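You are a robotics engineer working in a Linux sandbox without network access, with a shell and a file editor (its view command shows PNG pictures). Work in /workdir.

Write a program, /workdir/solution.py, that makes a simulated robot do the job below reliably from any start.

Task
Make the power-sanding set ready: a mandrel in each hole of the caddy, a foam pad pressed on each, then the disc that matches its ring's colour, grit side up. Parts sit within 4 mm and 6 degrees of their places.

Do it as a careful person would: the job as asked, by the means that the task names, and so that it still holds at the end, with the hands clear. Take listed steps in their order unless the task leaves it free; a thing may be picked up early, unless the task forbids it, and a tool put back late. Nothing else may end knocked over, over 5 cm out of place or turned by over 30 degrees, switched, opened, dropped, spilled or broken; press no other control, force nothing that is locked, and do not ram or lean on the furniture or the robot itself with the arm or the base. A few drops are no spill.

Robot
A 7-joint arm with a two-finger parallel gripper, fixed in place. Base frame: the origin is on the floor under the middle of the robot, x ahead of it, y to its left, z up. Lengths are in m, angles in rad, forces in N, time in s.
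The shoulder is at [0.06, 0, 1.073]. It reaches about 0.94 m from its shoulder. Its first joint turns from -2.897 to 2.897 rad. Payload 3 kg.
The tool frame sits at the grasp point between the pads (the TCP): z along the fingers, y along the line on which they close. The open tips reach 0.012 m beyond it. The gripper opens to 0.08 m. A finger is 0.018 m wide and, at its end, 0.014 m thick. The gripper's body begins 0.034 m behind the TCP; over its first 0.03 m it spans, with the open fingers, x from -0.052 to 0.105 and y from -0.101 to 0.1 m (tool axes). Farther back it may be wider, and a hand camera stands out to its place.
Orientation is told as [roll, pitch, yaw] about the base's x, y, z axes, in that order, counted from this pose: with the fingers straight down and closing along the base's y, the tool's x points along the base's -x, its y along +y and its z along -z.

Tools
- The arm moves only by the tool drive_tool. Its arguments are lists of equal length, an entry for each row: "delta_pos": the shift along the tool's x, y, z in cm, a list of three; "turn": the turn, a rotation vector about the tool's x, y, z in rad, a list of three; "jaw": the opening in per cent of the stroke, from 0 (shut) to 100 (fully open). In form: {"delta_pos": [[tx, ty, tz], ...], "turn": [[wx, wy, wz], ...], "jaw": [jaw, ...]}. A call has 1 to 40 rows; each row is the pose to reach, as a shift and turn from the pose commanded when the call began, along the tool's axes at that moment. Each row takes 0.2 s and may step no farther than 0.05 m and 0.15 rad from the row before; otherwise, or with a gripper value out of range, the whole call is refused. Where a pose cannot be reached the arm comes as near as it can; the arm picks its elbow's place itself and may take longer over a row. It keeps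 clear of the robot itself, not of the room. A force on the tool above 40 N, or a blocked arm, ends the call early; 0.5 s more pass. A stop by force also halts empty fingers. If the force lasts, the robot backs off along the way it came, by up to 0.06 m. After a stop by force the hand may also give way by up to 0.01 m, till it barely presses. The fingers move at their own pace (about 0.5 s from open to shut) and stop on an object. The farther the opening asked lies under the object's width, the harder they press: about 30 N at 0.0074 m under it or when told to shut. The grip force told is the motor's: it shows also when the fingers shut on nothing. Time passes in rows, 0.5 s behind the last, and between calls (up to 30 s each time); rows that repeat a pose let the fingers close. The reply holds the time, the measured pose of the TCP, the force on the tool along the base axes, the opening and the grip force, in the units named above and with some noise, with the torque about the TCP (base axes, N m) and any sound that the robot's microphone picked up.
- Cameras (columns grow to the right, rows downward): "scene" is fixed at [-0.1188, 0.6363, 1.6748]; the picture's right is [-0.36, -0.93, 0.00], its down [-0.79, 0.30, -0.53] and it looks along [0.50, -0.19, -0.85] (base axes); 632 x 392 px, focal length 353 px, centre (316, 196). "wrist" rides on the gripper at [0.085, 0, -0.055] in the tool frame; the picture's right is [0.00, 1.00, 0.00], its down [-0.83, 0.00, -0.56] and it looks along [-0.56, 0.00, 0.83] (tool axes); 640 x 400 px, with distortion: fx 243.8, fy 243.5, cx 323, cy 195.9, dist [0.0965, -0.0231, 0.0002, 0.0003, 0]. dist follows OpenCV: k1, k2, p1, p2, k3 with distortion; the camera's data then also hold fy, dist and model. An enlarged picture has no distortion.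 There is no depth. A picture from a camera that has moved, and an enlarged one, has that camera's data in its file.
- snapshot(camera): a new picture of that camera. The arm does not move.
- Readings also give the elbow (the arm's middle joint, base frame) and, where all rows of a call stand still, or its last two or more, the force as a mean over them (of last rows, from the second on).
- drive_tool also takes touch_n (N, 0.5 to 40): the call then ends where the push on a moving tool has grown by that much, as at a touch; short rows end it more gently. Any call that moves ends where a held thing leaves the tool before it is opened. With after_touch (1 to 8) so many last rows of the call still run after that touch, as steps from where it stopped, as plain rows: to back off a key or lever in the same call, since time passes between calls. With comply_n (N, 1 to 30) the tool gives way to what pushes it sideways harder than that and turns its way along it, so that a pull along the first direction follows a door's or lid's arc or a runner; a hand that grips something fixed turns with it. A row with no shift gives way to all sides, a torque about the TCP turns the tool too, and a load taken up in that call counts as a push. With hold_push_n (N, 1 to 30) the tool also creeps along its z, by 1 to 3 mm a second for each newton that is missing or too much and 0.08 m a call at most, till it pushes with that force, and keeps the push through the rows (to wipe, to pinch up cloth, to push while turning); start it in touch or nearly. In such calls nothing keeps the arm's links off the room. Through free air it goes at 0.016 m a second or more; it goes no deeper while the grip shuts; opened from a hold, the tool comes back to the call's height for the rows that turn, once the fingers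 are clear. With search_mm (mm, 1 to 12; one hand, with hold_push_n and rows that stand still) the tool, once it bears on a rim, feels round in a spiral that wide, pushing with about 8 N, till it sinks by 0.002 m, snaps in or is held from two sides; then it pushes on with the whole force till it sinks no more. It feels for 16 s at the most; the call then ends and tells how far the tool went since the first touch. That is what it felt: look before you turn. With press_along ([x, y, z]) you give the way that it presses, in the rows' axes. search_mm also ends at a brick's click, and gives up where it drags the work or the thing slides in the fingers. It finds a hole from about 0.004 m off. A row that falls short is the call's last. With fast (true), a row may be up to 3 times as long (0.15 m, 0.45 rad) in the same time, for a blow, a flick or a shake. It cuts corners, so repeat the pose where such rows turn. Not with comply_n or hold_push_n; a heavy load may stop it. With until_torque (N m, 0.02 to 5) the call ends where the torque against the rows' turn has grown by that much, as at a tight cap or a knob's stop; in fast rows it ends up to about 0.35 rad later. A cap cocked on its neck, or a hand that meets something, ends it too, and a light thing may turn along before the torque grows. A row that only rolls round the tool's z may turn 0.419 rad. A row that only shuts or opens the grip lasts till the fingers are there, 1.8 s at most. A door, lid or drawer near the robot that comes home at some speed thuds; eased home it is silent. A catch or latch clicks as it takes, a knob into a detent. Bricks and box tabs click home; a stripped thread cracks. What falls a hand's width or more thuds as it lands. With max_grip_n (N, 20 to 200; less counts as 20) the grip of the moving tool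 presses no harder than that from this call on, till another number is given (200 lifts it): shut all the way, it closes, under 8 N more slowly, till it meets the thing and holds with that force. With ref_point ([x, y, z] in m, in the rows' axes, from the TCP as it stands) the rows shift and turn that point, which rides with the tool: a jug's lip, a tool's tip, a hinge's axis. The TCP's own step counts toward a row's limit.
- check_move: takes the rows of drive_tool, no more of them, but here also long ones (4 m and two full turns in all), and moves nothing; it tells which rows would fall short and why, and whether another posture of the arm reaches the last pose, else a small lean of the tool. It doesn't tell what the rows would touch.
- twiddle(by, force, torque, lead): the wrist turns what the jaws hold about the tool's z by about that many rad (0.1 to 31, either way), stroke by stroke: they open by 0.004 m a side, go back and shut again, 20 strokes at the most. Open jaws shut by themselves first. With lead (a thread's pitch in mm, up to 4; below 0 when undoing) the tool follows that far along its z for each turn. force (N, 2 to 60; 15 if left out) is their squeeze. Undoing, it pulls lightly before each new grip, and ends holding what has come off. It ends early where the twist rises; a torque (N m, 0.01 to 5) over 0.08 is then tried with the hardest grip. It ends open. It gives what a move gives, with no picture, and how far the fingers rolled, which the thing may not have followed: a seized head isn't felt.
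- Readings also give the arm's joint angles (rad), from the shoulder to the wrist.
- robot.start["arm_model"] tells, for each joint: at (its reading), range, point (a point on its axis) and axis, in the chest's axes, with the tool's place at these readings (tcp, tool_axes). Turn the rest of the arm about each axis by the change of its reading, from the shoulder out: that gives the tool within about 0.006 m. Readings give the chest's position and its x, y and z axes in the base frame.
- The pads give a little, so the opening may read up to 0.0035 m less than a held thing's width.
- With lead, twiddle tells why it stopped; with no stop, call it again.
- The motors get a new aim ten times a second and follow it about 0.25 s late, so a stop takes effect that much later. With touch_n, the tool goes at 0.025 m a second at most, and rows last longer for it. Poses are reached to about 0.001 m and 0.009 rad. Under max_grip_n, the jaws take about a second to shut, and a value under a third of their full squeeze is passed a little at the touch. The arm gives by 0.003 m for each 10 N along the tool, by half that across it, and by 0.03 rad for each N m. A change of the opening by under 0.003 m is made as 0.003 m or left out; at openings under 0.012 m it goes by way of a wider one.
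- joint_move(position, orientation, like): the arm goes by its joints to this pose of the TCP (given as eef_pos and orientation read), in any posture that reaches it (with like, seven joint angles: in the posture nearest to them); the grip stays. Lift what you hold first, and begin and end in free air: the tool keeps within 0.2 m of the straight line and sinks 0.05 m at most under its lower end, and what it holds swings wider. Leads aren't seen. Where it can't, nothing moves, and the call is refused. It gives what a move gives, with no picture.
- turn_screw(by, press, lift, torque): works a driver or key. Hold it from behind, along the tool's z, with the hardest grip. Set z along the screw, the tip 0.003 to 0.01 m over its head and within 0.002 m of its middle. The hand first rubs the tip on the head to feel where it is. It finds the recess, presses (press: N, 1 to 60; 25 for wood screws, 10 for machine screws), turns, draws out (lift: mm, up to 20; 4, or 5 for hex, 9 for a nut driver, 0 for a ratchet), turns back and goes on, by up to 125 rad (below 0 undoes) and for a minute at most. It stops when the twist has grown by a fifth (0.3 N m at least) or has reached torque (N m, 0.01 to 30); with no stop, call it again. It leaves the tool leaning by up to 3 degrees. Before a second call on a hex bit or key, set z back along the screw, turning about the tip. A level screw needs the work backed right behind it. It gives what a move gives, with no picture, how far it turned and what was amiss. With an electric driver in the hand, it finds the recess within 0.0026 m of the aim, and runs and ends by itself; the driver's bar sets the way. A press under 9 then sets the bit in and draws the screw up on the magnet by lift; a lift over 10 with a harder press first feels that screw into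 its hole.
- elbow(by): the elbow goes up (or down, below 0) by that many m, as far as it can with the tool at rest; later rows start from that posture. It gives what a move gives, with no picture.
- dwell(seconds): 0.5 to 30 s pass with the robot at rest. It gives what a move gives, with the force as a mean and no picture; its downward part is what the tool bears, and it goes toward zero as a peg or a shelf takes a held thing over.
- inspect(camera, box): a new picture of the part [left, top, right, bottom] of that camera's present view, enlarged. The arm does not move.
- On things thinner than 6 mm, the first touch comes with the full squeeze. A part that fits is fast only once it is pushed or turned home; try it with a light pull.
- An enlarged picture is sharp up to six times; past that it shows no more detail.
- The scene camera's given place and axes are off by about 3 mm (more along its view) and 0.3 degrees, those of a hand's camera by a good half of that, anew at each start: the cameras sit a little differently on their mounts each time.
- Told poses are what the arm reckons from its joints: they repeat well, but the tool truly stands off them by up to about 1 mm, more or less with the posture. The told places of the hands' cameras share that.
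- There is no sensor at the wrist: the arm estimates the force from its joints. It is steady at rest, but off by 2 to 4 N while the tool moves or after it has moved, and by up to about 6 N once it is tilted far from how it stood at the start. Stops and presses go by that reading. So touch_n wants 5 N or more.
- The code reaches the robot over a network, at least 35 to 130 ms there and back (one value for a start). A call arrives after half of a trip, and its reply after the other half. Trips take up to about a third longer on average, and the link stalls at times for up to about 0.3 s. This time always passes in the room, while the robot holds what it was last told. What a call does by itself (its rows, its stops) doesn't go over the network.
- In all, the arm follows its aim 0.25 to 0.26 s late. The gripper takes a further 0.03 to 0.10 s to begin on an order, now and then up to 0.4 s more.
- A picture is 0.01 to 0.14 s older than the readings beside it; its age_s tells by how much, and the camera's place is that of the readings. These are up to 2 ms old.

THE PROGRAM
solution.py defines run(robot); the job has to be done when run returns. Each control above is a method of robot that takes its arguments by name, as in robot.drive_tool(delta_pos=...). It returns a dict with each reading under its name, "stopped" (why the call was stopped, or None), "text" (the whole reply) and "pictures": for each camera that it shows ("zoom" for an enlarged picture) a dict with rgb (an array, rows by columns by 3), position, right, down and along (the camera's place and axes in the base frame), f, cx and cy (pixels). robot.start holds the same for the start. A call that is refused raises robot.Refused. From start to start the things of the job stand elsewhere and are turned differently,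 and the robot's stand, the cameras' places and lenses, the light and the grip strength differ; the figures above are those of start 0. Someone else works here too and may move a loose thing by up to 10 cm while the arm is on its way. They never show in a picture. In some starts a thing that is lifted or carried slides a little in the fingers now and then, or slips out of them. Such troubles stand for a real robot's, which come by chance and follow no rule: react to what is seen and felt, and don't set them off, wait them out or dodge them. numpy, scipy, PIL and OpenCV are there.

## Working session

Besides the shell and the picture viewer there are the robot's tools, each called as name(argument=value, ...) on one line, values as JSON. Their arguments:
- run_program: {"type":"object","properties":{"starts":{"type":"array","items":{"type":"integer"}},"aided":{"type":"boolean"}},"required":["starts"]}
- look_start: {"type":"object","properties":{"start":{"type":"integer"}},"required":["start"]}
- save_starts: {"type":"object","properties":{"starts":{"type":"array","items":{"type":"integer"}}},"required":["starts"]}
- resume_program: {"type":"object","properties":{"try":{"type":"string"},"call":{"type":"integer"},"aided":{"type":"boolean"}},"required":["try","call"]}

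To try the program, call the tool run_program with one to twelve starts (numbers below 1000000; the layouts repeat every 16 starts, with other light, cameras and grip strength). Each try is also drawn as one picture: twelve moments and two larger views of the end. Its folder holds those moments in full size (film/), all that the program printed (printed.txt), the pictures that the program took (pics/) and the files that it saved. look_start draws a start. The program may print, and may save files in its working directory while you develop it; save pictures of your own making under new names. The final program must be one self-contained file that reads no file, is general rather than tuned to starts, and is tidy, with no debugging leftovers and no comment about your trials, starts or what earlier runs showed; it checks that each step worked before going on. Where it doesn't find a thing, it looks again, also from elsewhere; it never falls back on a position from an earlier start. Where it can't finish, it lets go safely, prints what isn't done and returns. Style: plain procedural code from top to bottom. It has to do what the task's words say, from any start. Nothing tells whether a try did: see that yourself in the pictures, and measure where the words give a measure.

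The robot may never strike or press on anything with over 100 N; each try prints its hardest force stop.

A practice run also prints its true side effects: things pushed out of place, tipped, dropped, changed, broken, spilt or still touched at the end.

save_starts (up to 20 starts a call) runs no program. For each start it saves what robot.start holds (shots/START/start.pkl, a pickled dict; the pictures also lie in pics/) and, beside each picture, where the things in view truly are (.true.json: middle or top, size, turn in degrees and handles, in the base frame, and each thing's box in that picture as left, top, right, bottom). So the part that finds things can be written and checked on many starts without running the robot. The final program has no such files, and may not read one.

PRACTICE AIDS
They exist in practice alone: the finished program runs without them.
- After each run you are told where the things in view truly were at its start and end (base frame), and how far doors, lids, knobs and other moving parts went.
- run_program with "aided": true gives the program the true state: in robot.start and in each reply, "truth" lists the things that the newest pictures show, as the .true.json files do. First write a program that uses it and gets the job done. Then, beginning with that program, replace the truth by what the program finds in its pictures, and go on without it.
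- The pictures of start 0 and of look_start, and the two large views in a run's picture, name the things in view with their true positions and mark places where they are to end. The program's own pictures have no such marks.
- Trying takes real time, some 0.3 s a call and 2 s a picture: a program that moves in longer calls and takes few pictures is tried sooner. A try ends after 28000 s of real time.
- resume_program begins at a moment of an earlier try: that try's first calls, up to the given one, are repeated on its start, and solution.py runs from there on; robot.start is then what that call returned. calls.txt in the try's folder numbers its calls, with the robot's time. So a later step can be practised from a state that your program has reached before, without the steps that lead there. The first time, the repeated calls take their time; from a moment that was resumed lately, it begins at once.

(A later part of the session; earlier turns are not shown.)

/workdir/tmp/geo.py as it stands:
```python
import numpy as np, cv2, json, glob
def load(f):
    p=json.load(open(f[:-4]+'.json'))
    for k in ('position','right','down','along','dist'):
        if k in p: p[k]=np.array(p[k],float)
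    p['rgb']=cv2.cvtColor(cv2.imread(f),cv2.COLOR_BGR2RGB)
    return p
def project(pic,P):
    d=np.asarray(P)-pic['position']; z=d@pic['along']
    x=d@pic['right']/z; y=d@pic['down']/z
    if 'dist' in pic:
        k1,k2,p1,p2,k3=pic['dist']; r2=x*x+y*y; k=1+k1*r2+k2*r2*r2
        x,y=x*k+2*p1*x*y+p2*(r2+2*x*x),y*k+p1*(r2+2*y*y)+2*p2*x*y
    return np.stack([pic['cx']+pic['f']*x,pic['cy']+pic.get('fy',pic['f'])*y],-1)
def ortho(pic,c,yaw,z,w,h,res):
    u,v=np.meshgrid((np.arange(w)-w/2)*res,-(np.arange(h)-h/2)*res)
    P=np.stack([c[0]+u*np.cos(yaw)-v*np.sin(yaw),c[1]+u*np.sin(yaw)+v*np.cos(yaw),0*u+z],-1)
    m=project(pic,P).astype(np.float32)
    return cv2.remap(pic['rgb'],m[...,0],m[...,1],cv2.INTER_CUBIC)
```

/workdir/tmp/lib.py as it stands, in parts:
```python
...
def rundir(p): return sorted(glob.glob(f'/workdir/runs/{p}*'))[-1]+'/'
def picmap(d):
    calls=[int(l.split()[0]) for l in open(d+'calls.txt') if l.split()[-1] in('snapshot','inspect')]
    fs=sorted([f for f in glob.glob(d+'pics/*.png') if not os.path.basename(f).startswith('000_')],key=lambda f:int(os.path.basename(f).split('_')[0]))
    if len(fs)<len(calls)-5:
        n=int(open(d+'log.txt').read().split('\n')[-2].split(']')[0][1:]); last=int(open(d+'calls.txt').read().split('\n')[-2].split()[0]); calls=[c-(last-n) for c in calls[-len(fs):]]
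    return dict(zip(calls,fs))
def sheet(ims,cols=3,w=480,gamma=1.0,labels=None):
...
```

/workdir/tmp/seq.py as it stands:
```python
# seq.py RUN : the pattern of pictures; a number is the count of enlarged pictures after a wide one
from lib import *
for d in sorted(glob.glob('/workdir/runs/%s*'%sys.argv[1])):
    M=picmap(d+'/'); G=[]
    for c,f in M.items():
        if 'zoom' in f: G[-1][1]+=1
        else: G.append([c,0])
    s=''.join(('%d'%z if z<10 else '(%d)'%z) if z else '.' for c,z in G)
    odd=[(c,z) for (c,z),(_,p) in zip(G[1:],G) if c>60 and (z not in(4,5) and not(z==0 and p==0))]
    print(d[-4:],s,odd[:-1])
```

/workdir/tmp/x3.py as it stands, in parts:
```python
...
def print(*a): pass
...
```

run_program(starts=[3010,3011,3012,3013,3014,3015,3016,3017,3018,3019,3020,3021], aided=false)

```text
start 3010: the program ran to its end; ended at 934 s after 785 calls; force stops 0; side effects: none; picture: runs/068_start3010/film.png
truly, at the start (base frame, m): mandrel caddy middle [0.514, 0.403, 0.758], turned 45.0 degrees; sanding mandrel middle [0.203, 0.636, 0.763], turned 25.0 degrees; foam pad middle [0.526, 0.168, 0.746], turned 57.0 degrees; abrasive disc middle [0.826, 0.249, 0.76], turned -45.0 degrees; sanding mandrel middle [0.226, 0.436, 0.763], turned 73.0 degrees; foam pad middle [0.676, 0.057, 0.755], turned 22.0 degrees; abrasive disc middle [0.714, 0.253, 0.76], turned -45.0 degrees; sanding mandrel middle [0.327, 0.746, 0.763], turned -84.0 degrees; foam pad middle [0.726, -0.047, 0.752], turned 26.0 degrees; abrasive disc middle [0.884, 0.191, 0.76], turned -45.0 degrees; sanding mandrel middle [0.331, 0.345, 0.763], turned -37.0 degrees; foam pad middle [0.597, 0.202, 0.754], turned -142.0 degrees; abrasive disc middle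 [0.83, 0.137, 0.76], turned -45.0 degrees; sanding mandrel middle [0.376, 0.656, 0.772], turned -45.0 degrees; foam pad middle [0.718, 0.141, 0.755], turned -45.0 degrees; abrasive disc middle [0.772, 0.195, 0.76], turned -45.0 degrees
truly, at the end (base frame, m): mandrel caddy middle [0.515, 0.403, 0.758], turned 45.0 degrees; sanding mandrel middle [0.42, 0.385, 0.776], turned -14.0 degrees; foam pad middle [0.541, 0.375, 0.805], turned 11.0 degrees; abrasive disc middle [0.421, 0.384, 0.814], turned -31.0 degrees; sanding mandrel middle [0.485, 0.319, 0.776], turned 42.0 degrees; foam pad middle [0.485, 0.32, 0.805], turned 55.0 degrees; abrasive disc middle [0.477, 0.441, 0.813], turned -38.0 degrees; sanding mandrel middle [0.598, 0.432, 0.776], turned -113.0 degrees; foam pad middle [0.419, 0.384, 0.805], turned 80.0 degrees; abrasive disc middle [0.534, 0.497, 0.814], turned -38.0 degrees; sanding mandrel middle [0.533, 0.498, 0.776], turned -44.0 degrees; foam pad middle [0.534, 0.497, 0.805], turned -119.0 degrees; abrasive disc middle [0.485, 0.32, 0.814], turned -23.0 degrees; sanding mandrel middle [0.476, 0.441, 0.776], turned -75.0 degrees; foam pad middle [0.477, 0.441, 0.805], turned -23.0 degrees; abrasive disc middle [0.541, 0.375, 0.814], turned -30.0 degrees

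start 3011: the program ran to its end; ended at 992 s after 791 calls; force stops 0; side effects: sm mandrel3 on the floor; picture: runs/068_start3011/film.png
truly, at the start (base frame, m): mandrel caddy middle [0.417, 0.497, 0.758], turned 46.0 degrees; sanding mandrel middle [0.06, 0.686, 0.763], turned 163.0 degrees; foam pad middle [0.501, 0.252, 0.755], turned -45.0 degrees; abrasive disc middle [0.72, 0.355, 0.76], turned -45.0 degrees; sanding mandrel middle [0.237, 0.538, 0.772], turned 13.0 degrees; foam pad middle [0.522, 0.16, 0.755], turned 17.0 degrees; abrasive disc middle [0.608, 0.359, 0.76], turned -45.0 degrees; sanding mandrel middle [0.138, 0.758, 0.763], turned -31.0 degrees; foam pad middle [0.844, 0.257, 0.746], turned 39.0 degrees; abrasive disc middle [0.778, 0.297, 0.76], turned -45.0 degrees; sanding mandrel middle [0.206, 0.454, 0.763], turned -61.0 degrees; foam pad middle [0.602, 0.101, 0.755], turned -98.0 degrees; abrasive disc middle [0.724, 0.244, 0.76], turned -45.0 degrees; sanding mandrel middle [0.266, 0.814, 0.772], turned 108.0 degrees; foam pad middle [0.612, 0.248, 0.755], turned -45.0 degrees; abrasive disc middle [0.666, 0.301, 0.76], turned -45.0 degrees
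truly, at the end (base frame, m): mandrel caddy middle [0.417, 0.498, 0.758], turned 46.0 degrees; sanding mandrel middle [0.444, 0.472, 0.776], turned 134.0 degrees; foam pad middle [0.499, 0.53, 0.805], turned -22.0 degrees; abrasive disc middle [0.322, 0.477, 0.814], turned -25.0 degrees; sanding mandrel middle [0.378, 0.535, 0.776], turned -17.0 degrees; foam pad middle [0.445, 0.473, 0.805], turned 55.0 degrees; abrasive disc middle [0.378, 0.536, 0.814], turned -27.0 degrees; sanding mandrel middle [0.323, 0.477, 0.776], turned -51.0 degrees; foam pad middle [0.432, 0.594, 0.805], turned 102.0 degrees; abrasive disc middle [0.432, 0.593, 0.814], turned -8.0 degrees; foam pad middle [0.602, 0.101, 0.755], turned -98.0 degrees; abrasive disc middle [0.724, 0.244, 0.76], turned -45.0 degrees; sanding mandrel middle [0.433, 0.593, 0.776], turned 83.0 degrees; foam pad middle [0.377, 0.536, 0.805], turned -15.0 degrees; abrasive disc middle [0.444, 0.472, 0.813], turned -45.0 degrees; sanding mandrel middle [0.5, 0.53, 0.776], turned 133.0 degrees
Not done: the blue ring lacks its mandrel, pad, disc.

start 3012: the program ran to its end; ended at 1009 s after 804 calls; force stops 0; side effects: none; picture: runs/068_start3012/film.png
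truly, at the start (base frame, m): mandrel caddy middle [0.479, 0.303, 0.758], turned 140.0 degrees; sanding mandrel middle [0.314, 0.728, 0.763], turned -10.0 degrees; foam pad middle [0.569, 0.103, 0.754], turned 38.0 degrees; abrasive disc middle [0.826, 0.249, 0.76], turned -45.0 degrees; sanding mandrel middle [0.387, 0.509, 0.772], turned 156.0 degrees; foam pad middle [0.665, 0.088, 0.755], turned -45.0 degrees; abrasive disc middle [0.714, 0.253, 0.76], turned -45.0 degrees; sanding mandrel middle [0.257, 0.649, 0.763], turned -58.0 degrees; foam pad middle [0.724, -0.066, 0.746], turned 150.0 degrees; abrasive disc middle [0.884, 0.191, 0.76], turned -45.0 degrees; foam pad middle [0.684, 0.0, 0.755], turned -51.0 degrees; abrasive disc middle [0.83, 0.138, 0.76], turned -45.0 degrees; sanding mandrel middle [0.398, 0.669, 0.772], turned -44.0 degrees; foam pad middle [0.718, 0.142, 0.755], turned -45.0 degrees; abrasive disc middle [0.772, 0.195, 0.76], turned -45.0 degrees; sanding mandrel middle [0.457, 0.554, 0.772], turned -146.0 degrees
truly, at the end (base frame, m): mandrel caddy middle [0.479, 0.303, 0.758], turned 140.0 degrees; sanding mandrel middle [0.445, 0.262, 0.776], turned -24.0 degrees; foam pad middle [0.505, 0.333, 0.805], turned 100.0 degrees; abrasive disc middle [0.507, 0.212, 0.814], turned -90.0 degrees; sanding mandrel middle [0.383, 0.314, 0.776], turned -21.0 degrees; foam pad middle [0.442, 0.385, 0.805], turned 35.0 degrees; abrasive disc middle [0.445, 0.263, 0.814], turned -38.0 degrees; sanding mandrel middle [0.506, 0.211, 0.776], turned -103.0 degrees; foam pad middle [0.566, 0.281, 0.805], turned 174.0 degrees; abrasive disc middle [0.384, 0.315, 0.814], turned -83.0 degrees; sanding mandrel middle [0.565, 0.281, 0.776],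 turned -117.0 degrees; foam pad middle [0.383, 0.314, 0.805], turned -2.0 degrees; abrasive disc middle [0.565, 0.282, 0.814], turned -30.0 degrees; sanding mandrel middle [0.443, 0.384, 0.776], turned -67.0 degrees; foam pad middle [0.506, 0.211, 0.805], turned -34.0 degrees; abrasive disc middle [0.504, 0.333, 0.814], turned -30.0 degrees

start 3013: the program ran to its end; ended at 853 s after 760 calls; force stops 2, the hardest at 40 N; side effects: none; picture: runs/068_start3013/film.png
truly, at the start (base frame, m): mandrel caddy middle [0.394, 0.28, 0.758], turned -149.0 degrees; sanding mandrel middle [0.091, 0.592, 0.763], turned 165.0 degrees; foam pad middle [0.498, 0.053, 0.755], turned 71.0 degrees; abrasive disc middle [0.739, 0.2, 0.76], turned -47.0 degrees; foam pad middle [0.594, -0.019, 0.755], turned 36.0 degrees; abrasive disc middle [0.627, 0.208, 0.76], turned -47.0 degrees; sanding mandrel middle [0.169, 0.667, 0.763], turned -49.0 degrees; foam pad middle [0.651, -0.075, 0.751], turned -109.0 degrees; abrasive disc middle [0.794, 0.139, 0.76], turned -47.0 degrees; sanding mandrel middle [0.274, 0.478, 0.772], turned -49.0 degrees; foam pad middle [0.571, 0.156, 0.755], turned -47.0 degrees; abrasive disc middle [0.739, 0.088, 0.76], turned -47.0 degrees; sanding mandrel middle [0.239, 0.577, 0.772], turned -105.0 degrees; foam pad middle [0.627, 0.096, 0.755], turned -47.0 degrees; abrasive disc middle [0.683, 0.148, 0.76], turned -47.0 degrees; sanding mandrel middle [0.338, 0.534, 0.772], turned -49.0 degrees
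truly, at the end (base frame, m): mandrel caddy middle [0.394, 0.28, 0.758], turned -149.0 degrees; sanding mandrel middle [0.306, 0.271, 0.776], turned 127.0 degrees; foam pad middle [0.423, 0.233, 0.805], turned 131.0 degrees; abrasive disc middle [0.491, 0.275, 0.814], turned -25.0 degrees; sanding mandrel middle [0.423, 0.233, 0.776], turned 61.0 degrees; foam pad middle [0.443, 0.354, 0.805], turned 102.0 degrees; abrasive disc middle [0.423, 0.234, 0.814], turned -32.0 degrees; sanding mandrel middle [0.355, 0.192, 0.776], turned -95.0 degrees; foam pad middle [0.492, 0.276, 0.805], turned -71.0 degrees; abrasive disc middle [0.354, 0.191, 0.814], turned -25.0 degrees; sanding mandrel middle [0.443, 0.354, 0.776], turned -71.0 degrees; foam pad middle [0.375, 0.313, 0.805], turned -16.0 degrees; abrasive disc middle [0.443, 0.354, 0.813], turned -10.0 degrees; sanding mandrel middle [0.375, 0.312, 0.776], turned -128.0 degrees; foam pad middle [0.307, 0.271, 0.805], turned -18.0 degrees; abrasive disc middle [0.376, 0.313, 0.814], turned -17.0 degrees

start 3014: the program ran to its end; ended at 973 s after 800 calls; force stops 0; side effects: none; picture: runs/068_start3014/film.png
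truly, at the start (base frame, m): mandrel caddy middle [0.304, 0.454, 0.758], turned -127.0 degrees; sanding mandrel middle [0.059, 0.768, 0.763], turned 154.0 degrees; foam pad middle [0.412, 0.245, 0.755], turned -3.0 degrees; abrasive disc middle [0.649, 0.359, 0.76], turned -44.0 degrees; sanding mandrel middle [0.08, 0.539, 0.772], turned 144.0 degrees; foam pad middle [0.486, 0.181, 0.755], turned -16.0 degrees; abrasive disc middle [0.537, 0.361, 0.76], turned -44.0 degrees; sanding mandrel middle [0.122, 0.678, 0.772], turned -47.0 degrees; foam pad middle [0.541, 0.11, 0.755], turned -158.0 degrees; abrasive disc middle [0.708, 0.302, 0.76], turned -44.0 degrees; sanding mandrel middle [0.184, 0.612, 0.772], turned -47.0 degrees; foam pad middle [0.485, 0.306, 0.755], turned -44.0 degrees; abrasive disc middle [0.655, 0.247, 0.76], turned -44.0 degrees; sanding mandrel middle [0.16, 0.854, 0.763], turned 115.0 degrees; foam pad middle [0.544, 0.249, 0.755], turned -44.0 degrees; abrasive disc middle [0.596, 0.304, 0.76], turned -44.0 degrees
truly, at the end (base frame, m): mandrel caddy middle [0.304, 0.454, 0.758], turned -127.0 degrees; sanding mandrel middle [0.3, 0.358, 0.776], turned 124.0 degrees; foam pad middle [0.395, 0.486, 0.805], turned 26.0 degrees; abrasive disc middle [0.395, 0.486, 0.814], turned -36.0 degrees; sanding mandrel middle [0.348, 0.422, 0.776], turned 116.0 degrees; foam pad middle [0.35, 0.422, 0.805], turned 23.0 degrees; abrasive disc middle [0.349, 0.423, 0.814], turned -30.0 degrees; sanding mandrel middle [0.226, 0.413, 0.776], turned -75.0 degrees; foam pad middle [0.227, 0.414, 0.805], turned -61.0 degrees; abrasive disc middle [0.299, 0.359, 0.814], turned -13.0 degrees; sanding mandrel middle [0.274, 0.477, 0.776], turned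 -99.0 degrees; foam pad middle [0.323, 0.541, 0.805], turned -23.0 degrees; abrasive disc middle [0.323, 0.541, 0.813], turned -14.0 degrees; sanding mandrel middle [0.321, 0.541, 0.776], turned 54.0 degrees; foam pad middle [0.274, 0.478, 0.805], turned -37.0 degrees; abrasive disc middle [0.275, 0.477, 0.814], turned -36.0 degrees

start 3015: the program ran to its end; ended at 887 s after 743 calls; force stops 0; side effects: none; picture: runs/068_start3015/film.png
truly, at the start (base frame, m): mandrel caddy middle [0.389, 0.352, 0.758], turned -46.0 degrees; sanding mandrel middle [0.112, 0.521, 0.772], turned -52.0 degrees; foam pad middle [0.433, 0.12, 0.755], turned 49.0 degrees; abrasive disc middle [0.684, 0.249, 0.76], turned -45.0 degrees; sanding mandrel middle [0.16, 0.394, 0.772], turned 11.0 degrees; foam pad middle [0.536, 0.077, 0.755], turned 76.0 degrees; abrasive disc middle [0.573, 0.253, 0.76], turned -45.0 degrees; sanding mandrel middle [0.021, 0.567, 0.763], turned -30.0 degrees; foam pad middle [0.633, -0.021, 0.746], turned 52.0 degrees; abrasive disc middle [0.742, 0.191, 0.76], turned -45.0 degrees; sanding mandrel middle [0.293, 0.513, 0.772], turned -33.0 degrees; foam pad middle [0.519, 0.2, 0.755], turned -45.0 degrees; abrasive disc middle [0.689, 0.137, 0.76], turned -45.0 degrees; sanding mandrel middle [0.149, 0.691, 0.763], turned -27.0 degrees; foam pad middle [0.69, 0.037, 0.746], turned 130.0 degrees; abrasive disc middle [0.631, 0.195, 0.76], turned -45.0 degrees
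truly, at the end (base frame, m): mandrel caddy middle [0.389, 0.352, 0.758], turned -46.0 degrees; sanding mandrel middle [0.306, 0.383, 0.776], turned -82.0 degrees; foam pad middle [0.427, 0.39, 0.805], turned 77.0 degrees; abrasive disc middle [0.372, 0.448, 0.814], turned -15.0 degrees; sanding mandrel middle [0.428, 0.39, 0.776], turned -12.0 degrees; foam pad middle [0.305, 0.384, 0.805], turned 114.0 degrees; abrasive disc middle [0.426, 0.391, 0.814], turned -45.0 degrees; sanding mandrel middle [0.362, 0.326, 0.776], turned -76.0 degrees; foam pad middle [0.371, 0.447, 0.805], turned 108.0 degrees; abrasive disc middle [0.483, 0.333, 0.813], turned -15.0 degrees; sanding mandrel middle [0.372, 0.447, 0.776], turned -49.0 degrees; foam pad middle [0.483, 0.333, 0.805], turned -24.0 degrees; abrasive disc middle [0.305, 0.383, 0.814], turned -37.0 degrees; sanding mandrel middle [0.418, 0.268, 0.776], turned -72.0 degrees; foam pad middle [0.361, 0.326, 0.805], turned 164.0 degrees; abrasive disc middle [0.361, 0.326, 0.813], turned -16.0 degrees

start 3016: the program ran to its end; ended at 936 s after 751 calls; force stops 0; side effects: none; picture: runs/068_start3016/film.png
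truly, at the start (base frame, m): mandrel caddy middle [0.546, 0.291, 0.758], turned -126.0 degrees; sanding mandrel middle [0.272, 0.401, 0.772], turned 2.0 degrees; foam pad middle [0.553, 0.075, 0.755], turned 133.0 degrees; abrasive disc middle [0.82, 0.184, 0.76], turned -45.0 degrees; sanding mandrel middle [0.124, 0.474, 0.763], turned -140.0 degrees; foam pad middle [0.63, 0.017, 0.755], turned -92.0 degrees; abrasive disc middle [0.709, 0.189, 0.76], turned -45.0 degrees; sanding mandrel middle [0.225, 0.551, 0.763], turned 73.0 degrees; foam pad middle [0.732, -0.088, 0.753], turned -48.0 degrees; abrasive disc middle [0.878, 0.126, 0.76], turned -45.0 degrees; sanding mandrel middle [0.367, 0.347, 0.757], turned -150.0 degrees; foam pad middle [0.655, 0.135, 0.755], turned -45.0 degrees; abrasive disc middle [0.824, 0.072, 0.76], turned -45.0 degrees; sanding mandrel middle [0.348, 0.664, 0.763], turned 136.0 degrees; foam pad middle [0.713, 0.077, 0.755], turned -45.0 degrees; abrasive disc middle [0.767, 0.131, 0.76], turned -45.0 degrees
truly, at the end (base frame, m): mandrel caddy middle [0.546, 0.291, 0.758], turned -126.0 degrees; sanding mandrel middle [0.59, 0.259, 0.776], turned -36.0 degrees; foam pad middle [0.563, 0.379, 0.805], turned -169.0 degrees; abrasive disc middle [0.638, 0.324, 0.813], turned -30.0 degrees; sanding mandrel middle [0.469, 0.249, 0.776], turned 170.0 degrees; foam pad middle [0.544, 0.196, 0.805], turned -71.0 degrees; abrasive disc middle [0.59, 0.26, 0.814], turned -53.0 degrees; sanding mandrel middle [0.516, 0.313, 0.776], turned 36.0 degrees; foam pad middle [0.637, 0.325, 0.805], turned -27.0 degrees; abrasive disc middle [0.544, 0.195, 0.814], turned -105.0 degrees; sanding mandrel middle [0.563, 0.378, 0.776],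 turned -173.0 degrees; foam pad middle [0.591, 0.26, 0.805], turned -31.0 degrees; abrasive disc middle [0.564, 0.379, 0.814], turned -39.0 degrees; sanding mandrel middle [0.543, 0.195, 0.776], turned 92.0 degrees; foam pad middle [0.516, 0.313, 0.805], turned -22.0 degrees; abrasive disc middle [0.516, 0.313, 0.814], turned -37.0 degrees

start 3017: the program ran to its end; ended at 858 s after 743 calls; force stops 0; side effects: none; picture: runs/068_start3017/film.png
truly, at the start (base frame, m): mandrel caddy middle [0.49, 0.395, 0.758], turned -44.0 degrees; sanding mandrel middle [0.182, 0.598, 0.772], turned -33.0 degrees; foam pad middle [0.562, 0.194, 0.755], turned 172.0 degrees; abrasive disc middle [0.791, 0.284, 0.76], turned -45.0 degrees; sanding mandrel middle [0.262, 0.42, 0.763], turned 9.0 degrees; foam pad middle [0.634, 0.138, 0.755], turned 20.0 degrees; abrasive disc middle [0.679, 0.288, 0.76], turned -45.0 degrees; foam pad middle [0.693, 0.014, 0.755], turned 177.0 degrees; abrasive disc middle [0.849, 0.226, 0.76], turned -45.0 degrees; sanding mandrel middle [0.385, 0.54, 0.772], turned 41.0 degrees; foam pad middle [0.625, 0.235, 0.755], turned -45.0 degrees; abrasive disc middle [0.795, 0.173, 0.76], turned -45.0 degrees; sanding mandrel middle [0.305, 0.762, 0.763], turned -88.0 degrees; foam pad middle [0.75, 0.071, 0.755], turned -37.0 degrees; abrasive disc middle [0.737, 0.231, 0.76], turned -45.0 degrees; sanding mandrel middle [0.508, 0.597, 0.763], turned -143.0 degrees
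truly, at the end (base frame, m): mandrel caddy middle [0.49, 0.395, 0.758], turned -44.0 degrees; sanding mandrel middle [0.464, 0.368, 0.776], turned -71.0 degrees; foam pad middle [0.469, 0.488, 0.805], turned -153.0 degrees; abrasive disc middle [0.47, 0.488, 0.814], turned -15.0 degrees; sanding mandrel middle [0.406, 0.423, 0.776], turned -6.0 degrees; foam pad middle [0.52, 0.312, 0.805], turned 27.0 degrees; abrasive disc middle [0.527, 0.433, 0.814], turned -45.0 degrees; sanding mandrel middle [0.47, 0.489, 0.776], turned -36.0 degrees; foam pad middle [0.405, 0.423, 0.805], turned -123.0 degrees; abrasive disc middle [0.584, 0.377, 0.813], turned -38.0 degrees; sanding mandrel middle [0.527, 0.434, 0.776], turned 26.0 degrees; foam pad middle [0.526, 0.434, 0.805], turned -45.0 degrees; abrasive disc middle [0.405, 0.423, 0.814], turned -22.0 degrees; sanding mandrel middle [0.585, 0.378, 0.776], turned -149.0 degrees; foam pad middle [0.464, 0.368, 0.805], turned -81.0 degrees; abrasive disc middle [0.464, 0.368, 0.814], turned -22.0 degrees

start 3018: the program ran to its end; ended at 812 s after 743 calls; force stops 0; side effects: none; picture: runs/068_start3018/film.png
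truly, at the start (base frame, m): mandrel caddy middle [0.341, 0.383, 0.758], turned -57.0 degrees; sanding mandrel middle [0.053, 0.642, 0.763], turned 161.0 degrees; foam pad middle [0.389, 0.171, 0.755], turned -132.0 degrees; abrasive disc middle [0.649, 0.285, 0.76], turned -45.0 degrees; sanding mandrel middle [0.082, 0.448, 0.763], turned 134.0 degrees; foam pad middle [0.472, 0.111, 0.755], turned 9.0 degrees; abrasive disc middle [0.537, 0.289, 0.76], turned -45.0 degrees; sanding mandrel middle [0.229, 0.713, 0.772], turned 85.0 degrees; foam pad middle [0.495, 0.228, 0.755], turned -139.0 degrees; abrasive disc middle [0.707, 0.227, 0.76], turned -45.0 degrees; sanding mandrel middle [0.026, 0.515, 0.763], turned -2.0 degrees; foam pad middle [0.568, -0.022, 0.746], turned -90.0 degrees; abrasive disc middle [0.653, 0.173, 0.76], turned -45.0 degrees; sanding mandrel middle [0.166, 0.77, 0.763], turned -106.0 degrees; foam pad middle [0.573, 0.147, 0.755], turned 33.0 degrees; abrasive disc middle [0.595, 0.231, 0.76], turned -45.0 degrees
truly, at the end (base frame, m): mandrel caddy middle [0.341, 0.383, 0.758], turned -57.0 degrees; sanding mandrel middle [0.309, 0.362, 0.776], turned 123.0 degrees; foam pad middle [0.43, 0.346, 0.805], turned -111.0 degrees; abrasive disc middle [0.343, 0.479, 0.814], turned -15.0 degrees; sanding mandrel middle [0.43, 0.346, 0.776], turned 89.0 degrees; foam pad middle [0.265, 0.43, 0.805], turned 55.0 degrees; abrasive disc middle [0.386, 0.413, 0.813], turned -53.0 degrees; sanding mandrel middle [0.342, 0.48, 0.776], turned 69.0 degrees; foam pad middle [0.386, 0.414, 0.805], turned -123.0 degrees; abrasive disc middle [0.428, 0.346, 0.814], turned 0.0 degrees; sanding mandrel middle [0.265, 0.429, 0.776], turned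 -48.0 degrees; foam pad middle [0.342, 0.48, 0.805], turned -30.0 degrees; abrasive disc middle [0.264, 0.43, 0.813], turned 0.0 degrees; sanding mandrel middle [0.353, 0.296, 0.776], turned -135.0 degrees; foam pad middle [0.31, 0.363, 0.805], turned 130.0 degrees; abrasive disc middle [0.307, 0.362, 0.813], turned -27.0 degrees

start 3019: the program ran to its end; ended at 943 s after 822 calls; force stops 0; side effects: none; picture: runs/068_start3019/film.png
truly, at the start (base frame, m): mandrel caddy middle [0.355, 0.405, 0.758], turned -54.0 degrees; sanding mandrel middle [0.034, 0.626, 0.763], turned 42.0 degrees; foam pad middle [0.437, 0.184, 0.755], turned -47.0 degrees; abrasive disc middle [0.659, 0.281, 0.76], turned -47.0 degrees; sanding mandrel middle [0.109, 0.486, 0.772], turned 26.0 degrees; foam pad middle [0.488, 0.037, 0.752], turned -49.0 degrees; abrasive disc middle [0.548, 0.288, 0.76], turned -47.0 degrees; sanding mandrel middle [0.085, 0.72, 0.763], turned 148.0 degrees; foam pad middle [0.488, 0.246, 0.755], turned 14.0 degrees; abrasive disc middle [0.716, 0.221, 0.76], turned -47.0 degrees; sanding mandrel middle [0.203, 0.568, 0.772], turned -45.0 degrees; foam pad middle [0.361, 0.169, 0.752], turned -143.0 degrees; abrasive disc middle [0.66, 0.169, 0.76], turned -47.0 degrees; sanding mandrel middle [0.199, 0.692, 0.772], turned -45.0 degrees; foam pad middle [0.549, 0.177, 0.755], turned -47.0 degrees; abrasive disc middle [0.604, 0.229, 0.76], turned -47.0 degrees
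truly, at the end (base frame, m): mandrel caddy middle [0.355, 0.405, 0.758], turned -54.0 degrees; sanding mandrel middle [0.277, 0.449, 0.776], turned 42.0 degrees; foam pad middle [0.277, 0.45, 0.805], turned -19.0 degrees; abrasive disc middle [0.353, 0.502, 0.814], turned -9.0 degrees; sanding mandrel middle [0.399, 0.437, 0.776], turned -6.0 degrees; foam pad middle [0.398, 0.438, 0.805], turned -8.0 degrees; abrasive disc middle [0.398, 0.437, 0.814], turned -24.0 degrees; sanding mandrel middle [0.324, 0.384, 0.776], turned 129.0 degrees; foam pad middle [0.446, 0.374, 0.805], turned 37.0 degrees; abrasive disc middle [0.446, 0.373, 0.814], turned -1.0 degrees; sanding mandrel middle [0.352, 0.502, 0.776], turned -60.0 degrees; foam pad middle [0.353, 0.503, 0.805], turned -78.0 degrees; abrasive disc middle [0.277, 0.449, 0.813], turned 61.0 degrees; sanding mandrel middle [0.445, 0.372, 0.776], turned -82.0 degrees; foam pad middle [0.324, 0.384, 0.805], turned -46.0 degrees; abrasive disc middle [0.324, 0.383, 0.813], turned -46.0 degrees

start 3020: the program ran to its end; ended at 820 s after 736 calls; force stops 0; side effects: none; picture: runs/068_start3020/film.png
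truly, at the start (base frame, m): mandrel caddy middle [0.39, 0.399, 0.758], turned -47.0 degrees; sanding mandrel middle [0.201, 0.603, 0.772], turned -172.0 degrees; foam pad middle [0.466, 0.199, 0.755], turned 165.0 degrees; abrasive disc middle [0.708, 0.298, 0.76], turned -44.0 degrees; sanding mandrel middle [0.159, 0.451, 0.763], turned 178.0 degrees; foam pad middle [0.558, 0.121, 0.755], turned -108.0 degrees; abrasive disc middle [0.596, 0.3, 0.76], turned -44.0 degrees; sanding mandrel middle [0.122, 0.704, 0.763], turned 36.0 degrees; foam pad middle [0.615, 0.04, 0.755], turned 129.0 degrees; abrasive disc middle [0.767, 0.242, 0.76], turned -44.0 degrees; sanding mandrel middle [0.284, 0.576, 0.772], turned -44.0 degrees; foam pad middle [0.525, 0.269, 0.755], turned -57.0 degrees; abrasive disc middle [0.715, 0.187, 0.76], turned -44.0 degrees; sanding mandrel middle [0.195, 0.776, 0.763], turned -124.0 degrees; foam pad middle [0.603, 0.189, 0.755], turned -44.0 degrees; abrasive disc middle [0.655, 0.244, 0.76], turned -44.0 degrees
truly, at the end (base frame, m): mandrel caddy middle [0.39, 0.4, 0.758], turned -47.0 degrees; sanding mandrel middle [0.309, 0.433, 0.776], turned 173.0 degrees; foam pad middle [0.43, 0.436, 0.805], turned -177.0 degrees; abrasive disc middle [0.375, 0.496, 0.814], turned -14.0 degrees; sanding mandrel middle [0.485, 0.378, 0.776], turned 140.0 degrees; foam pad middle [0.308, 0.434, 0.805], turned -92.0 degrees; abrasive disc middle [0.431, 0.437, 0.814], turned -44.0 degrees; sanding mandrel middle [0.363, 0.374, 0.776], turned 66.0 degrees; foam pad middle [0.417, 0.315, 0.805], turned -179.0 degrees; abrasive disc middle [0.483, 0.378, 0.814], turned -13.0 degrees; sanding mandrel middle [0.43, 0.436, 0.776], turned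 -68.0 degrees; foam pad middle [0.375, 0.495, 0.805], turned -35.0 degrees; abrasive disc middle [0.307, 0.433, 0.813], turned -22.0 degrees; sanding mandrel middle [0.417, 0.315, 0.776], turned 168.0 degrees; foam pad middle [0.484, 0.378, 0.805], turned -24.0 degrees; abrasive disc middle [0.363, 0.375, 0.814], turned -36.0 degrees

start 3021: the program ran to its end; ended at 860 s after 741 calls; force stops 0; side effects: none; picture: runs/068_start3021/film.png
truly, at the start (base frame, m): mandrel caddy middle [0.451, 0.45, 0.758], turned 39.0 degrees; sanding mandrel middle [0.256, 0.827, 0.763], turned 115.0 degrees; foam pad middle [0.511, 0.19, 0.755], turned 144.0 degrees; abrasive disc middle [0.755, 0.32, 0.76], turned -45.0 degrees; sanding mandrel middle [0.197, 0.469, 0.763], turned 151.0 degrees; foam pad middle [0.616, 0.13, 0.755], turned -109.0 degrees; abrasive disc middle [0.643, 0.324, 0.76], turned -45.0 degrees; sanding mandrel middle [0.151, 0.732, 0.763], turned -158.0 degrees; foam pad middle [0.658, 0.055, 0.755], turned -149.0 degrees; abrasive disc middle [0.813, 0.262, 0.76], turned -45.0 degrees; sanding mandrel middle [0.283, 0.497, 0.763], turned 144.0 degrees; foam pad middle [0.544, 0.28, 0.755], turned 24.0 degrees; abrasive disc middle [0.759, 0.208, 0.76], turned -45.0 degrees; sanding mandrel middle [0.095, 0.66, 0.763], turned 74.0 degrees; foam pad middle [0.697, 0.166, 0.755], turned 108.0 degrees; abrasive disc middle [0.701, 0.266, 0.76], turned -45.0 degrees
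truly, at the end (base frame, m): mandrel caddy middle [0.451, 0.45, 0.758], turned 39.0 degrees; sanding mandrel middle [0.418, 0.493, 0.776], turned 64.0 degrees; foam pad middle [0.417, 0.493, 0.805], turned -178.0 degrees; abrasive disc middle [0.355, 0.441, 0.813], turned -22.0 degrees; sanding mandrel middle [0.476, 0.421, 0.776], turned 76.0 degrees; foam pad middle [0.476, 0.421, 0.805], turned -110.0 degrees; abrasive disc middle [0.417, 0.494, 0.814], turned -52.0 degrees; sanding mandrel middle [0.356, 0.442, 0.776], turned 173.0 degrees; foam pad middle [0.414, 0.371, 0.805], turned -84.0 degrees; abrasive disc middle [0.479, 0.543, 0.814], turned -30.0 degrees; sanding mandrel middle [0.538, 0.471, 0.776], turned 121.0 degrees; foam pad middle [0.538, 0.472, 0.805], turned 48.0 degrees; abrasive disc middle [0.413, 0.369, 0.814], turned -14.0 degrees; sanding mandrel middle [0.413, 0.371, 0.776], turned 42.0 degrees; foam pad middle [0.355, 0.442, 0.805], turned 146.0 degrees; abrasive disc middle [0.476, 0.421, 0.814], turned -36.0 degrees
```

```bash
cd /workdir; cd tmp; python3 seq.py 068; python3 ver2.py 068; python3 ver.py 068; cp a.png ver068.png; head -5 ../runs/068_start3011/calls.txt; ls ../runs/068_start3011 ../runs/068_start3013
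```

```text
3010 ..............54545454543...5...5455555555555555555555555(11) [(213, 3), (222, 0), (253, 0)]
3011 ..............54545435454...................6...5555555555555555555(10)...............5 [(143, 3), (221, 0), (281, 6), (305, 0), (688, 10)]
3012 ..............3545...545454545...5455555555555555555555555(11) [(105, 0), (271, 0)]
3013 ................545454545454455555555555555555555555(11) []
3014 ..............545454545454555555555411...21555555555555555(11) [(437, 1), (441, 1), (446, 0), (455, 2), (460, 1)]
3015 ..............54545454545455555555555555555555555(11) []
3016 ..............545454545454551555555555555555555555(11) [(290, 1)]
3017 ..............54545454545465555555555555555555555(11) [(247, 6)]
3018 ..............54545454545455555555555555555555555(11) []
3019 ..............6...15454545454154555555555555555555556...555(11) [(67, 0), (76, 1), (251, 1), (688, 6), (711, 0)]
3020 ..............54545454545455555555555555555555555(11) []
3021 ..............54545454545455555555555555555555555(11) []
3010 share 1.00 1.9/1 0.8/1 1.7/0 1.2/0 0.4/1 1.2/0 {'snapshot': 58, 'inspect': 188, 'joint_move': 0} [514.3 402.5] 45.2
3011 share 1.00 1.4/1 1.7/1 1.4/1 1.5/0 1.2/1 1.0/0 {'snapshot': 84, 'inspect': 164, 'joint_move': 0} [416.5 497.5] 46.6
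3012 share 1.00 2.3/1 1.7/1 1.2/0 1.5/0 1.1/0 1.1/0 {'snapshot': 59, 'inspect': 193, 'joint_move': 0} [478.  302.9] 139.8
3013 share 1.00 0.9/1 0.9/1 0.8/1 1.2/1 2.1/1 1.7/0 {'snapshot': 53, 'inspect': 184, 'joint_move': 0} [394.7 278.7] -148.3
3014 share 1.00 0.7/1 2.6/1 1.5/1 1.8/0 1.4/1 2.8/0 {'snapshot': 59, 'inspect': 194, 'joint_move': 0} [304.4 454.2] -126.7
3015 share 1.00 1.0/1 1.7/1 0.8/1 1.2/0 1.1/0 1.7/0 {'snapshot': 50, 'inspect': 180, 'joint_move': 0} [388.7 352. ] -45.7
3016 share 1.00 1.2/1 1.4/1 1.5/1 2.0/0 0.6/1 0.9/0 {'snapshot': 51, 'inspect': 181, 'joint_move': 0} [546.6 290.5] -126.1
3017 share 1.00 0.6/1 0.5/1 1.0/0 0.9/0 1.5/0 1.9/0 {'snapshot': 50, 'inspect': 181, 'joint_move': 0} [489.6 393.7] -44.0
3018 share 1.00 1.5/1 1.4/1 1.4/1 1.6/0 1.4/1 0.8/0 {'snapshot': 50, 'inspect': 180, 'joint_move': 0} [340.4 382.3] -56.7
3019 share 1.00 2.0/1 0.4/0 1.9/1 1.7/0 1.0/0 0.7/0 {'snapshot': 60, 'inspect': 194, 'joint_move': 0} [354.9 404.7] -54.3
3020 share 1.00 1.4/1 1.9/1 0.9/0 1.1/0 1.9/0 0.8/0 {'snapshot': 50, 'inspect': 180, 'joint_move': 0} [390.5 399.1] -47.1
3021 share 1.00 0.8/1 2.0/1 0.8/0 0.8/1 0.8/1 1.6/0 {'snapshot': 50, 'inspect': 180, 'joint_move': 0} [452.2 449.7] 39.0
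1 0.1 s snapshot
2 2.1 s drive_tool
3 2.1 s check_move
4 5.1 s drive_tool
5 5.1 s snapshot
../runs/068_start3011:
calls.txt
film
film.png
pics
printed.txt
solution.py

../runs/068_start3013:
calls.txt
film
film.png
pics
printed.txt
solution.py
```

View /workdir/tmp/ver068.png

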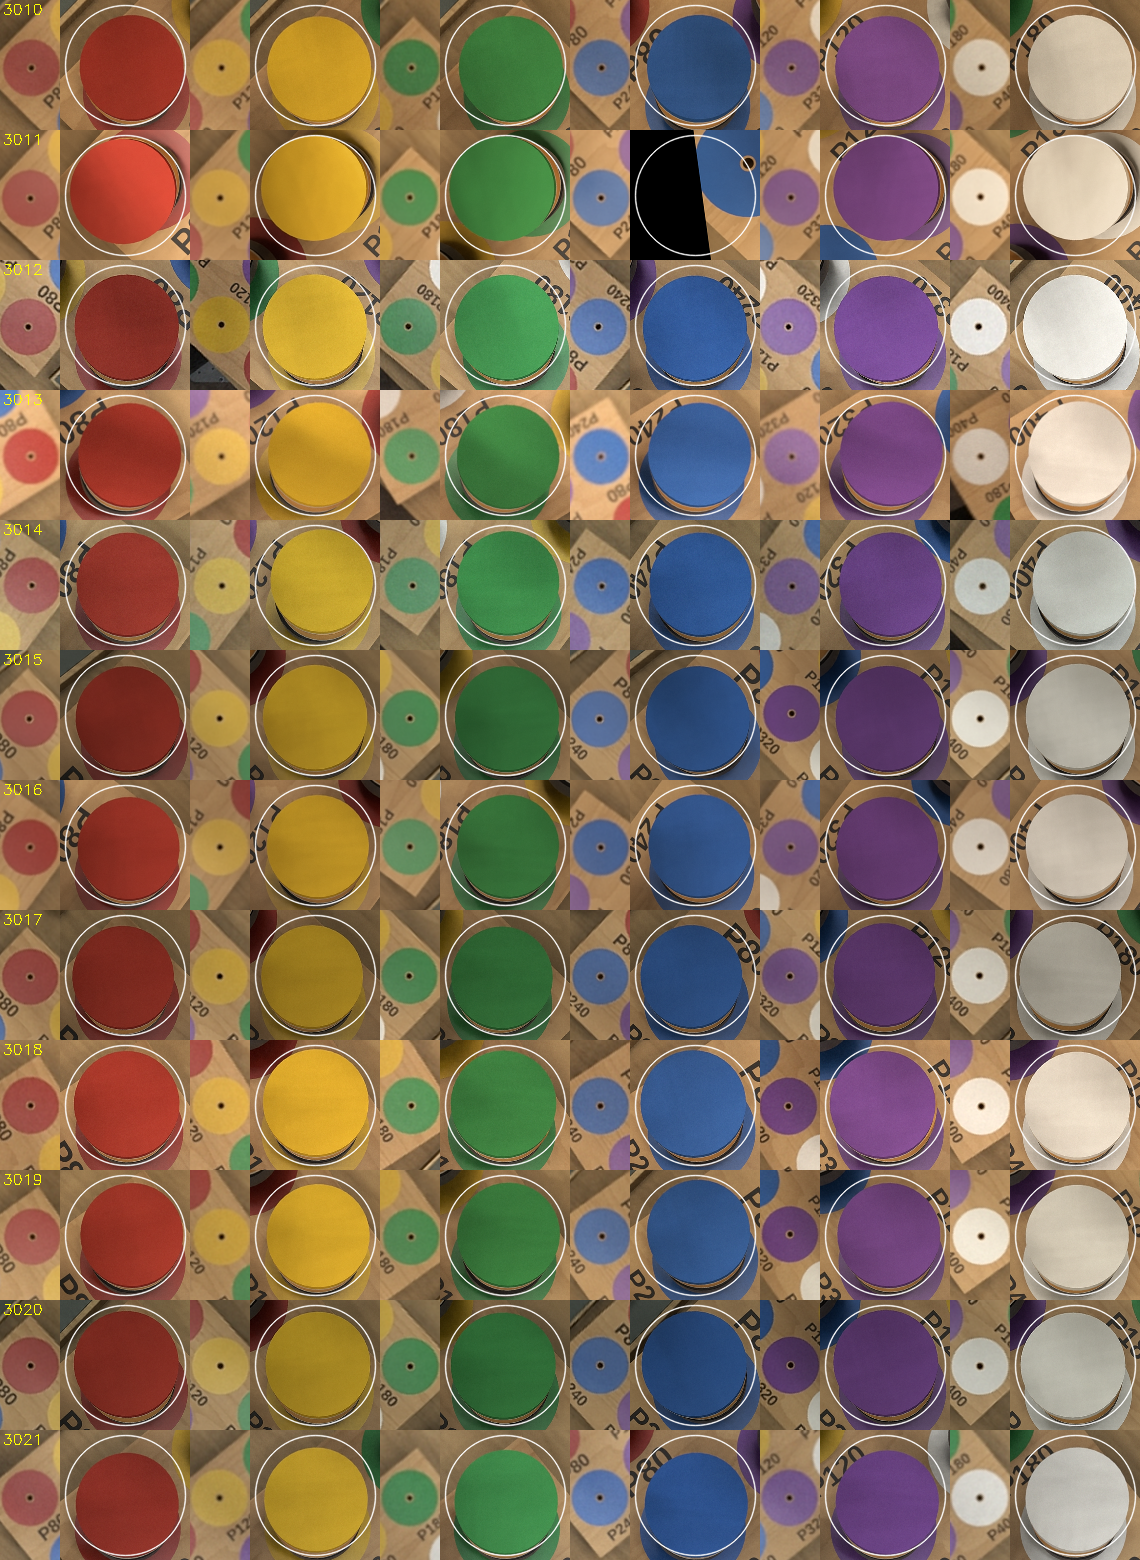

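View /workdir/runs/068_start3011/film.png

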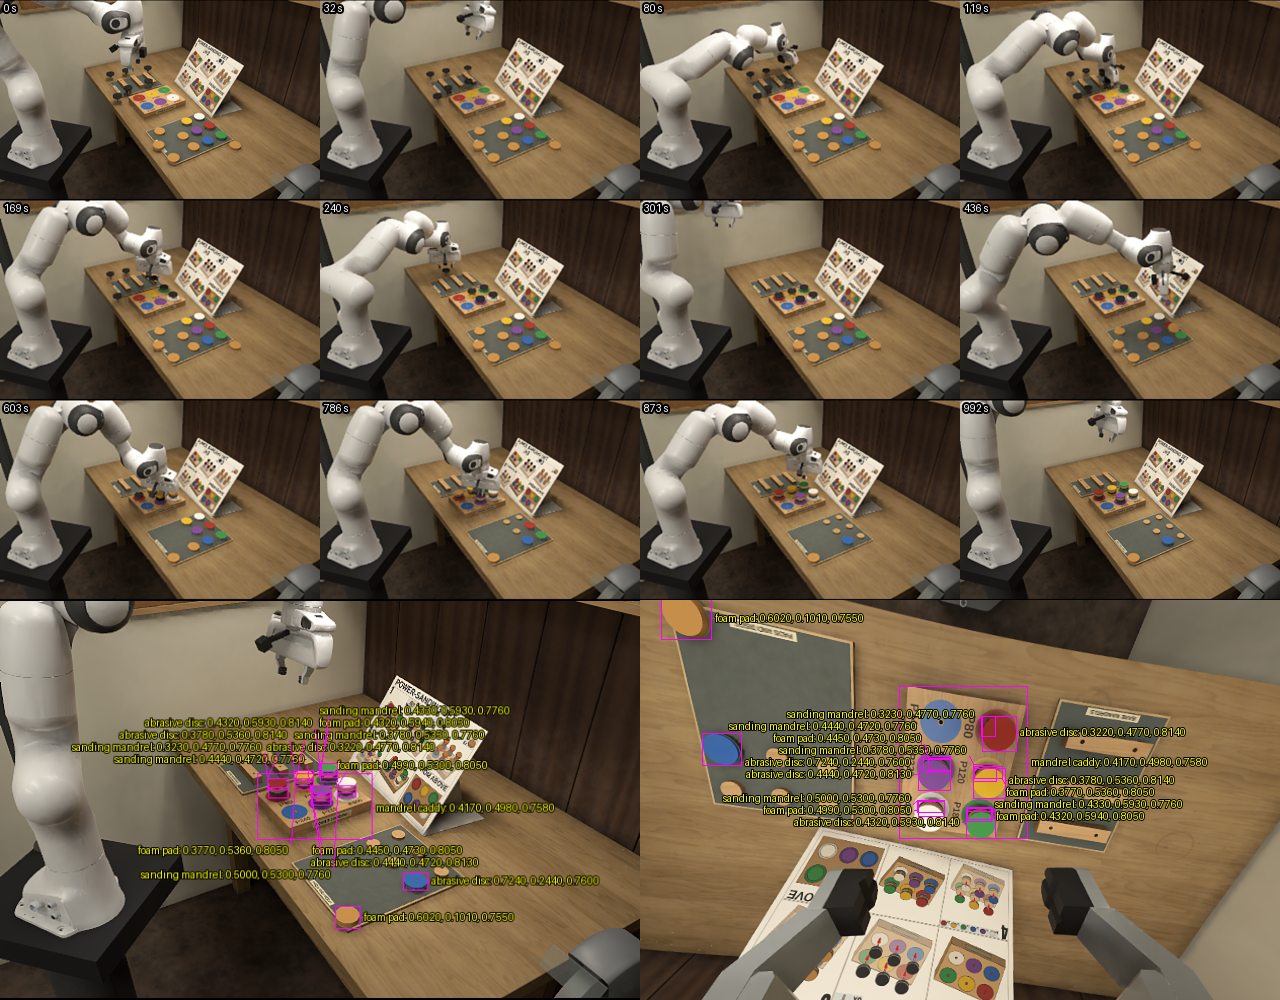

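```bash
cd /workdir/tmp; sed -n '118,165p' ../runs/068_start3011/calls.txt | tr '\n' ';'; echo; python3 - <<'E'
from lib import *
M=picmap(rundir('068_start3011'))
ns=[k for k in M if 121<=k<=162]
for n in ns:
    p=load(M[n]); print(n,os.path.basename(M[n]),p['position'])
sheet([load(M[n])['rgb'] for n in ns],4,380,.7,ns)
E
grep -n "stop\|force" ../runs/068_start3013/calls.txt ../runs/068_start3013/printed.txt | head; sed -n '1,60p' ../runs/068_start3013/calls.txt | tr '\n' ';'
```

```text
118 160.1 s drive_tool;119 162.1 s drive_tool;120 163.3 s drive_tool;121 164.6 s drive_tool;122 164.7 s inspect;123 165.8 s drive_tool;124 166.5 s check_move;125 168.7 s drive_tool;126 168.7 s snapshot;127 168.8 s inspect;128 168.9 s inspect;129 169.9 s drive_tool;130 171.7 s drive_tool;131 171.8 s inspect;132 172.9 s drive_tool;133 173.8 s drive_tool;134 174.8 s drive_tool;135 175.9 s drive_tool;136 176.9 s drive_tool;137 178.6 s drive_tool;138 181.2 s drive_tool;139 182.5 s drive_tool;140 182.6 s inspect;141 182.8 s check_move;142 184.7 s drive_tool;143 184.8 s snapshot;144 185.7 s inspect;145 186.0 s check_move;146 187.6 s drive_tool;147 187.6 s inspect;148 191.3 s drive_tool;149 191.3 s inspect;150 194.0 s check_move;151 196.8 s drive_tool;152 196.8 s snapshot;153 197.8 s inspect;154 198.1 s check_move;155 199.0 s drive_tool;156 199.1 s inspect;157 202.7 s drive_tool;158 202.8 s inspect;159 206.3 s drive_tool;160 206.3 s inspect;161 207.3 s drive_tool;162 209.4 s drive_tool;163 210.5 s drive_tool;164 211.9 s drive_tool;165 211.9 s inspect;
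122 142_zoom.png [0.28  0.464 0.867]
126 147_wrist.png [0.379 0.488 0.911]
127 148_zoom.png [0.379 0.488 0.911]
128 149_zoom.png [0.379 0.488 0.911]
131 152_zoom.png [0.38  0.447 0.89 ]
140 162_zoom.png [0.378 0.448 0.901]
143 165_wrist.png [0.225 0.379 0.954]
144 166_zoom.png [0.225 0.379 0.954]
147 169_zoom.png [0.194 0.37  0.939]
149 172_zoom.png [0.195 0.369 0.869]
152 175_wrist.png [0.079 0.613 0.954]
153 176_zoom.png [0.079 0.613 0.954]
156 179_zoom.png [0.081 0.604 0.939]
158 182_zoom.png [0.081 0.604 0.869]
160 184_zoom.png [0.083 0.604 0.838]
1 0.1 s snapshot;2 0.8 s check_move;3 4.0 s drive_tool;4 4.0 s snapshot;5 4.1 s snapshot;6 5.6 s drive_tool;7 5.7 s check_move;8 7.0 s drive_tool;9 7.0 s snapshot;10 7.2 s snapshot;11 7.2 s check_move;12 9.2 s drive_tool;13 9.2 s snapshot;14 9.9 s check_move;15 13.0 s drive_tool;16 13.1 s snapshot;17 13.2 s check_move;18 17.7 s drive_tool;19 19.0 s drive_tool;20 19.1 s snapshot;21 19.2 s check_move;22 23.3 s drive_tool;23 23.4 s snapshot;24 23.4 s check_move;25 27.4 s drive_tool;26 27.4 s snapshot;27 27.5 s check_move;28 30.8 s drive_tool;29 30.9 s snapshot;30 31.1 s check_move;31 35.7 s drive_tool;32 37.8 s drive_tool;33 37.8 s snapshot;34 37.9 s check_move;35 40.6 s drive_tool;36 40.7 s snapshot;37 40.8 s check_move;38 42.3 s drive_tool;39 42.3 s snapshot;40 42.4 s check_move;41 46.2 s drive_tool;42 46.2 s snapshot;43 46.3 s check_move;44 47.8 s drive_tool;45 47.9 s snapshot;46 73.9 s check_move;47 78.2 s drive_tool;48 78.3 s snapshot;49 81.2 s inspect;50 82.2 s check_move;51 83.2 s drive_tool;52 83.2 s inspect;53 88.2 s drive_tool;54 88.3 s inspect;55 90.3 s drive_tool;56 90.4 s inspect;57 91.4 s drive_tool;58 93.4 s drive_tool;59 94.6 s drive_tool;60 95.9 s drive_tool;
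```

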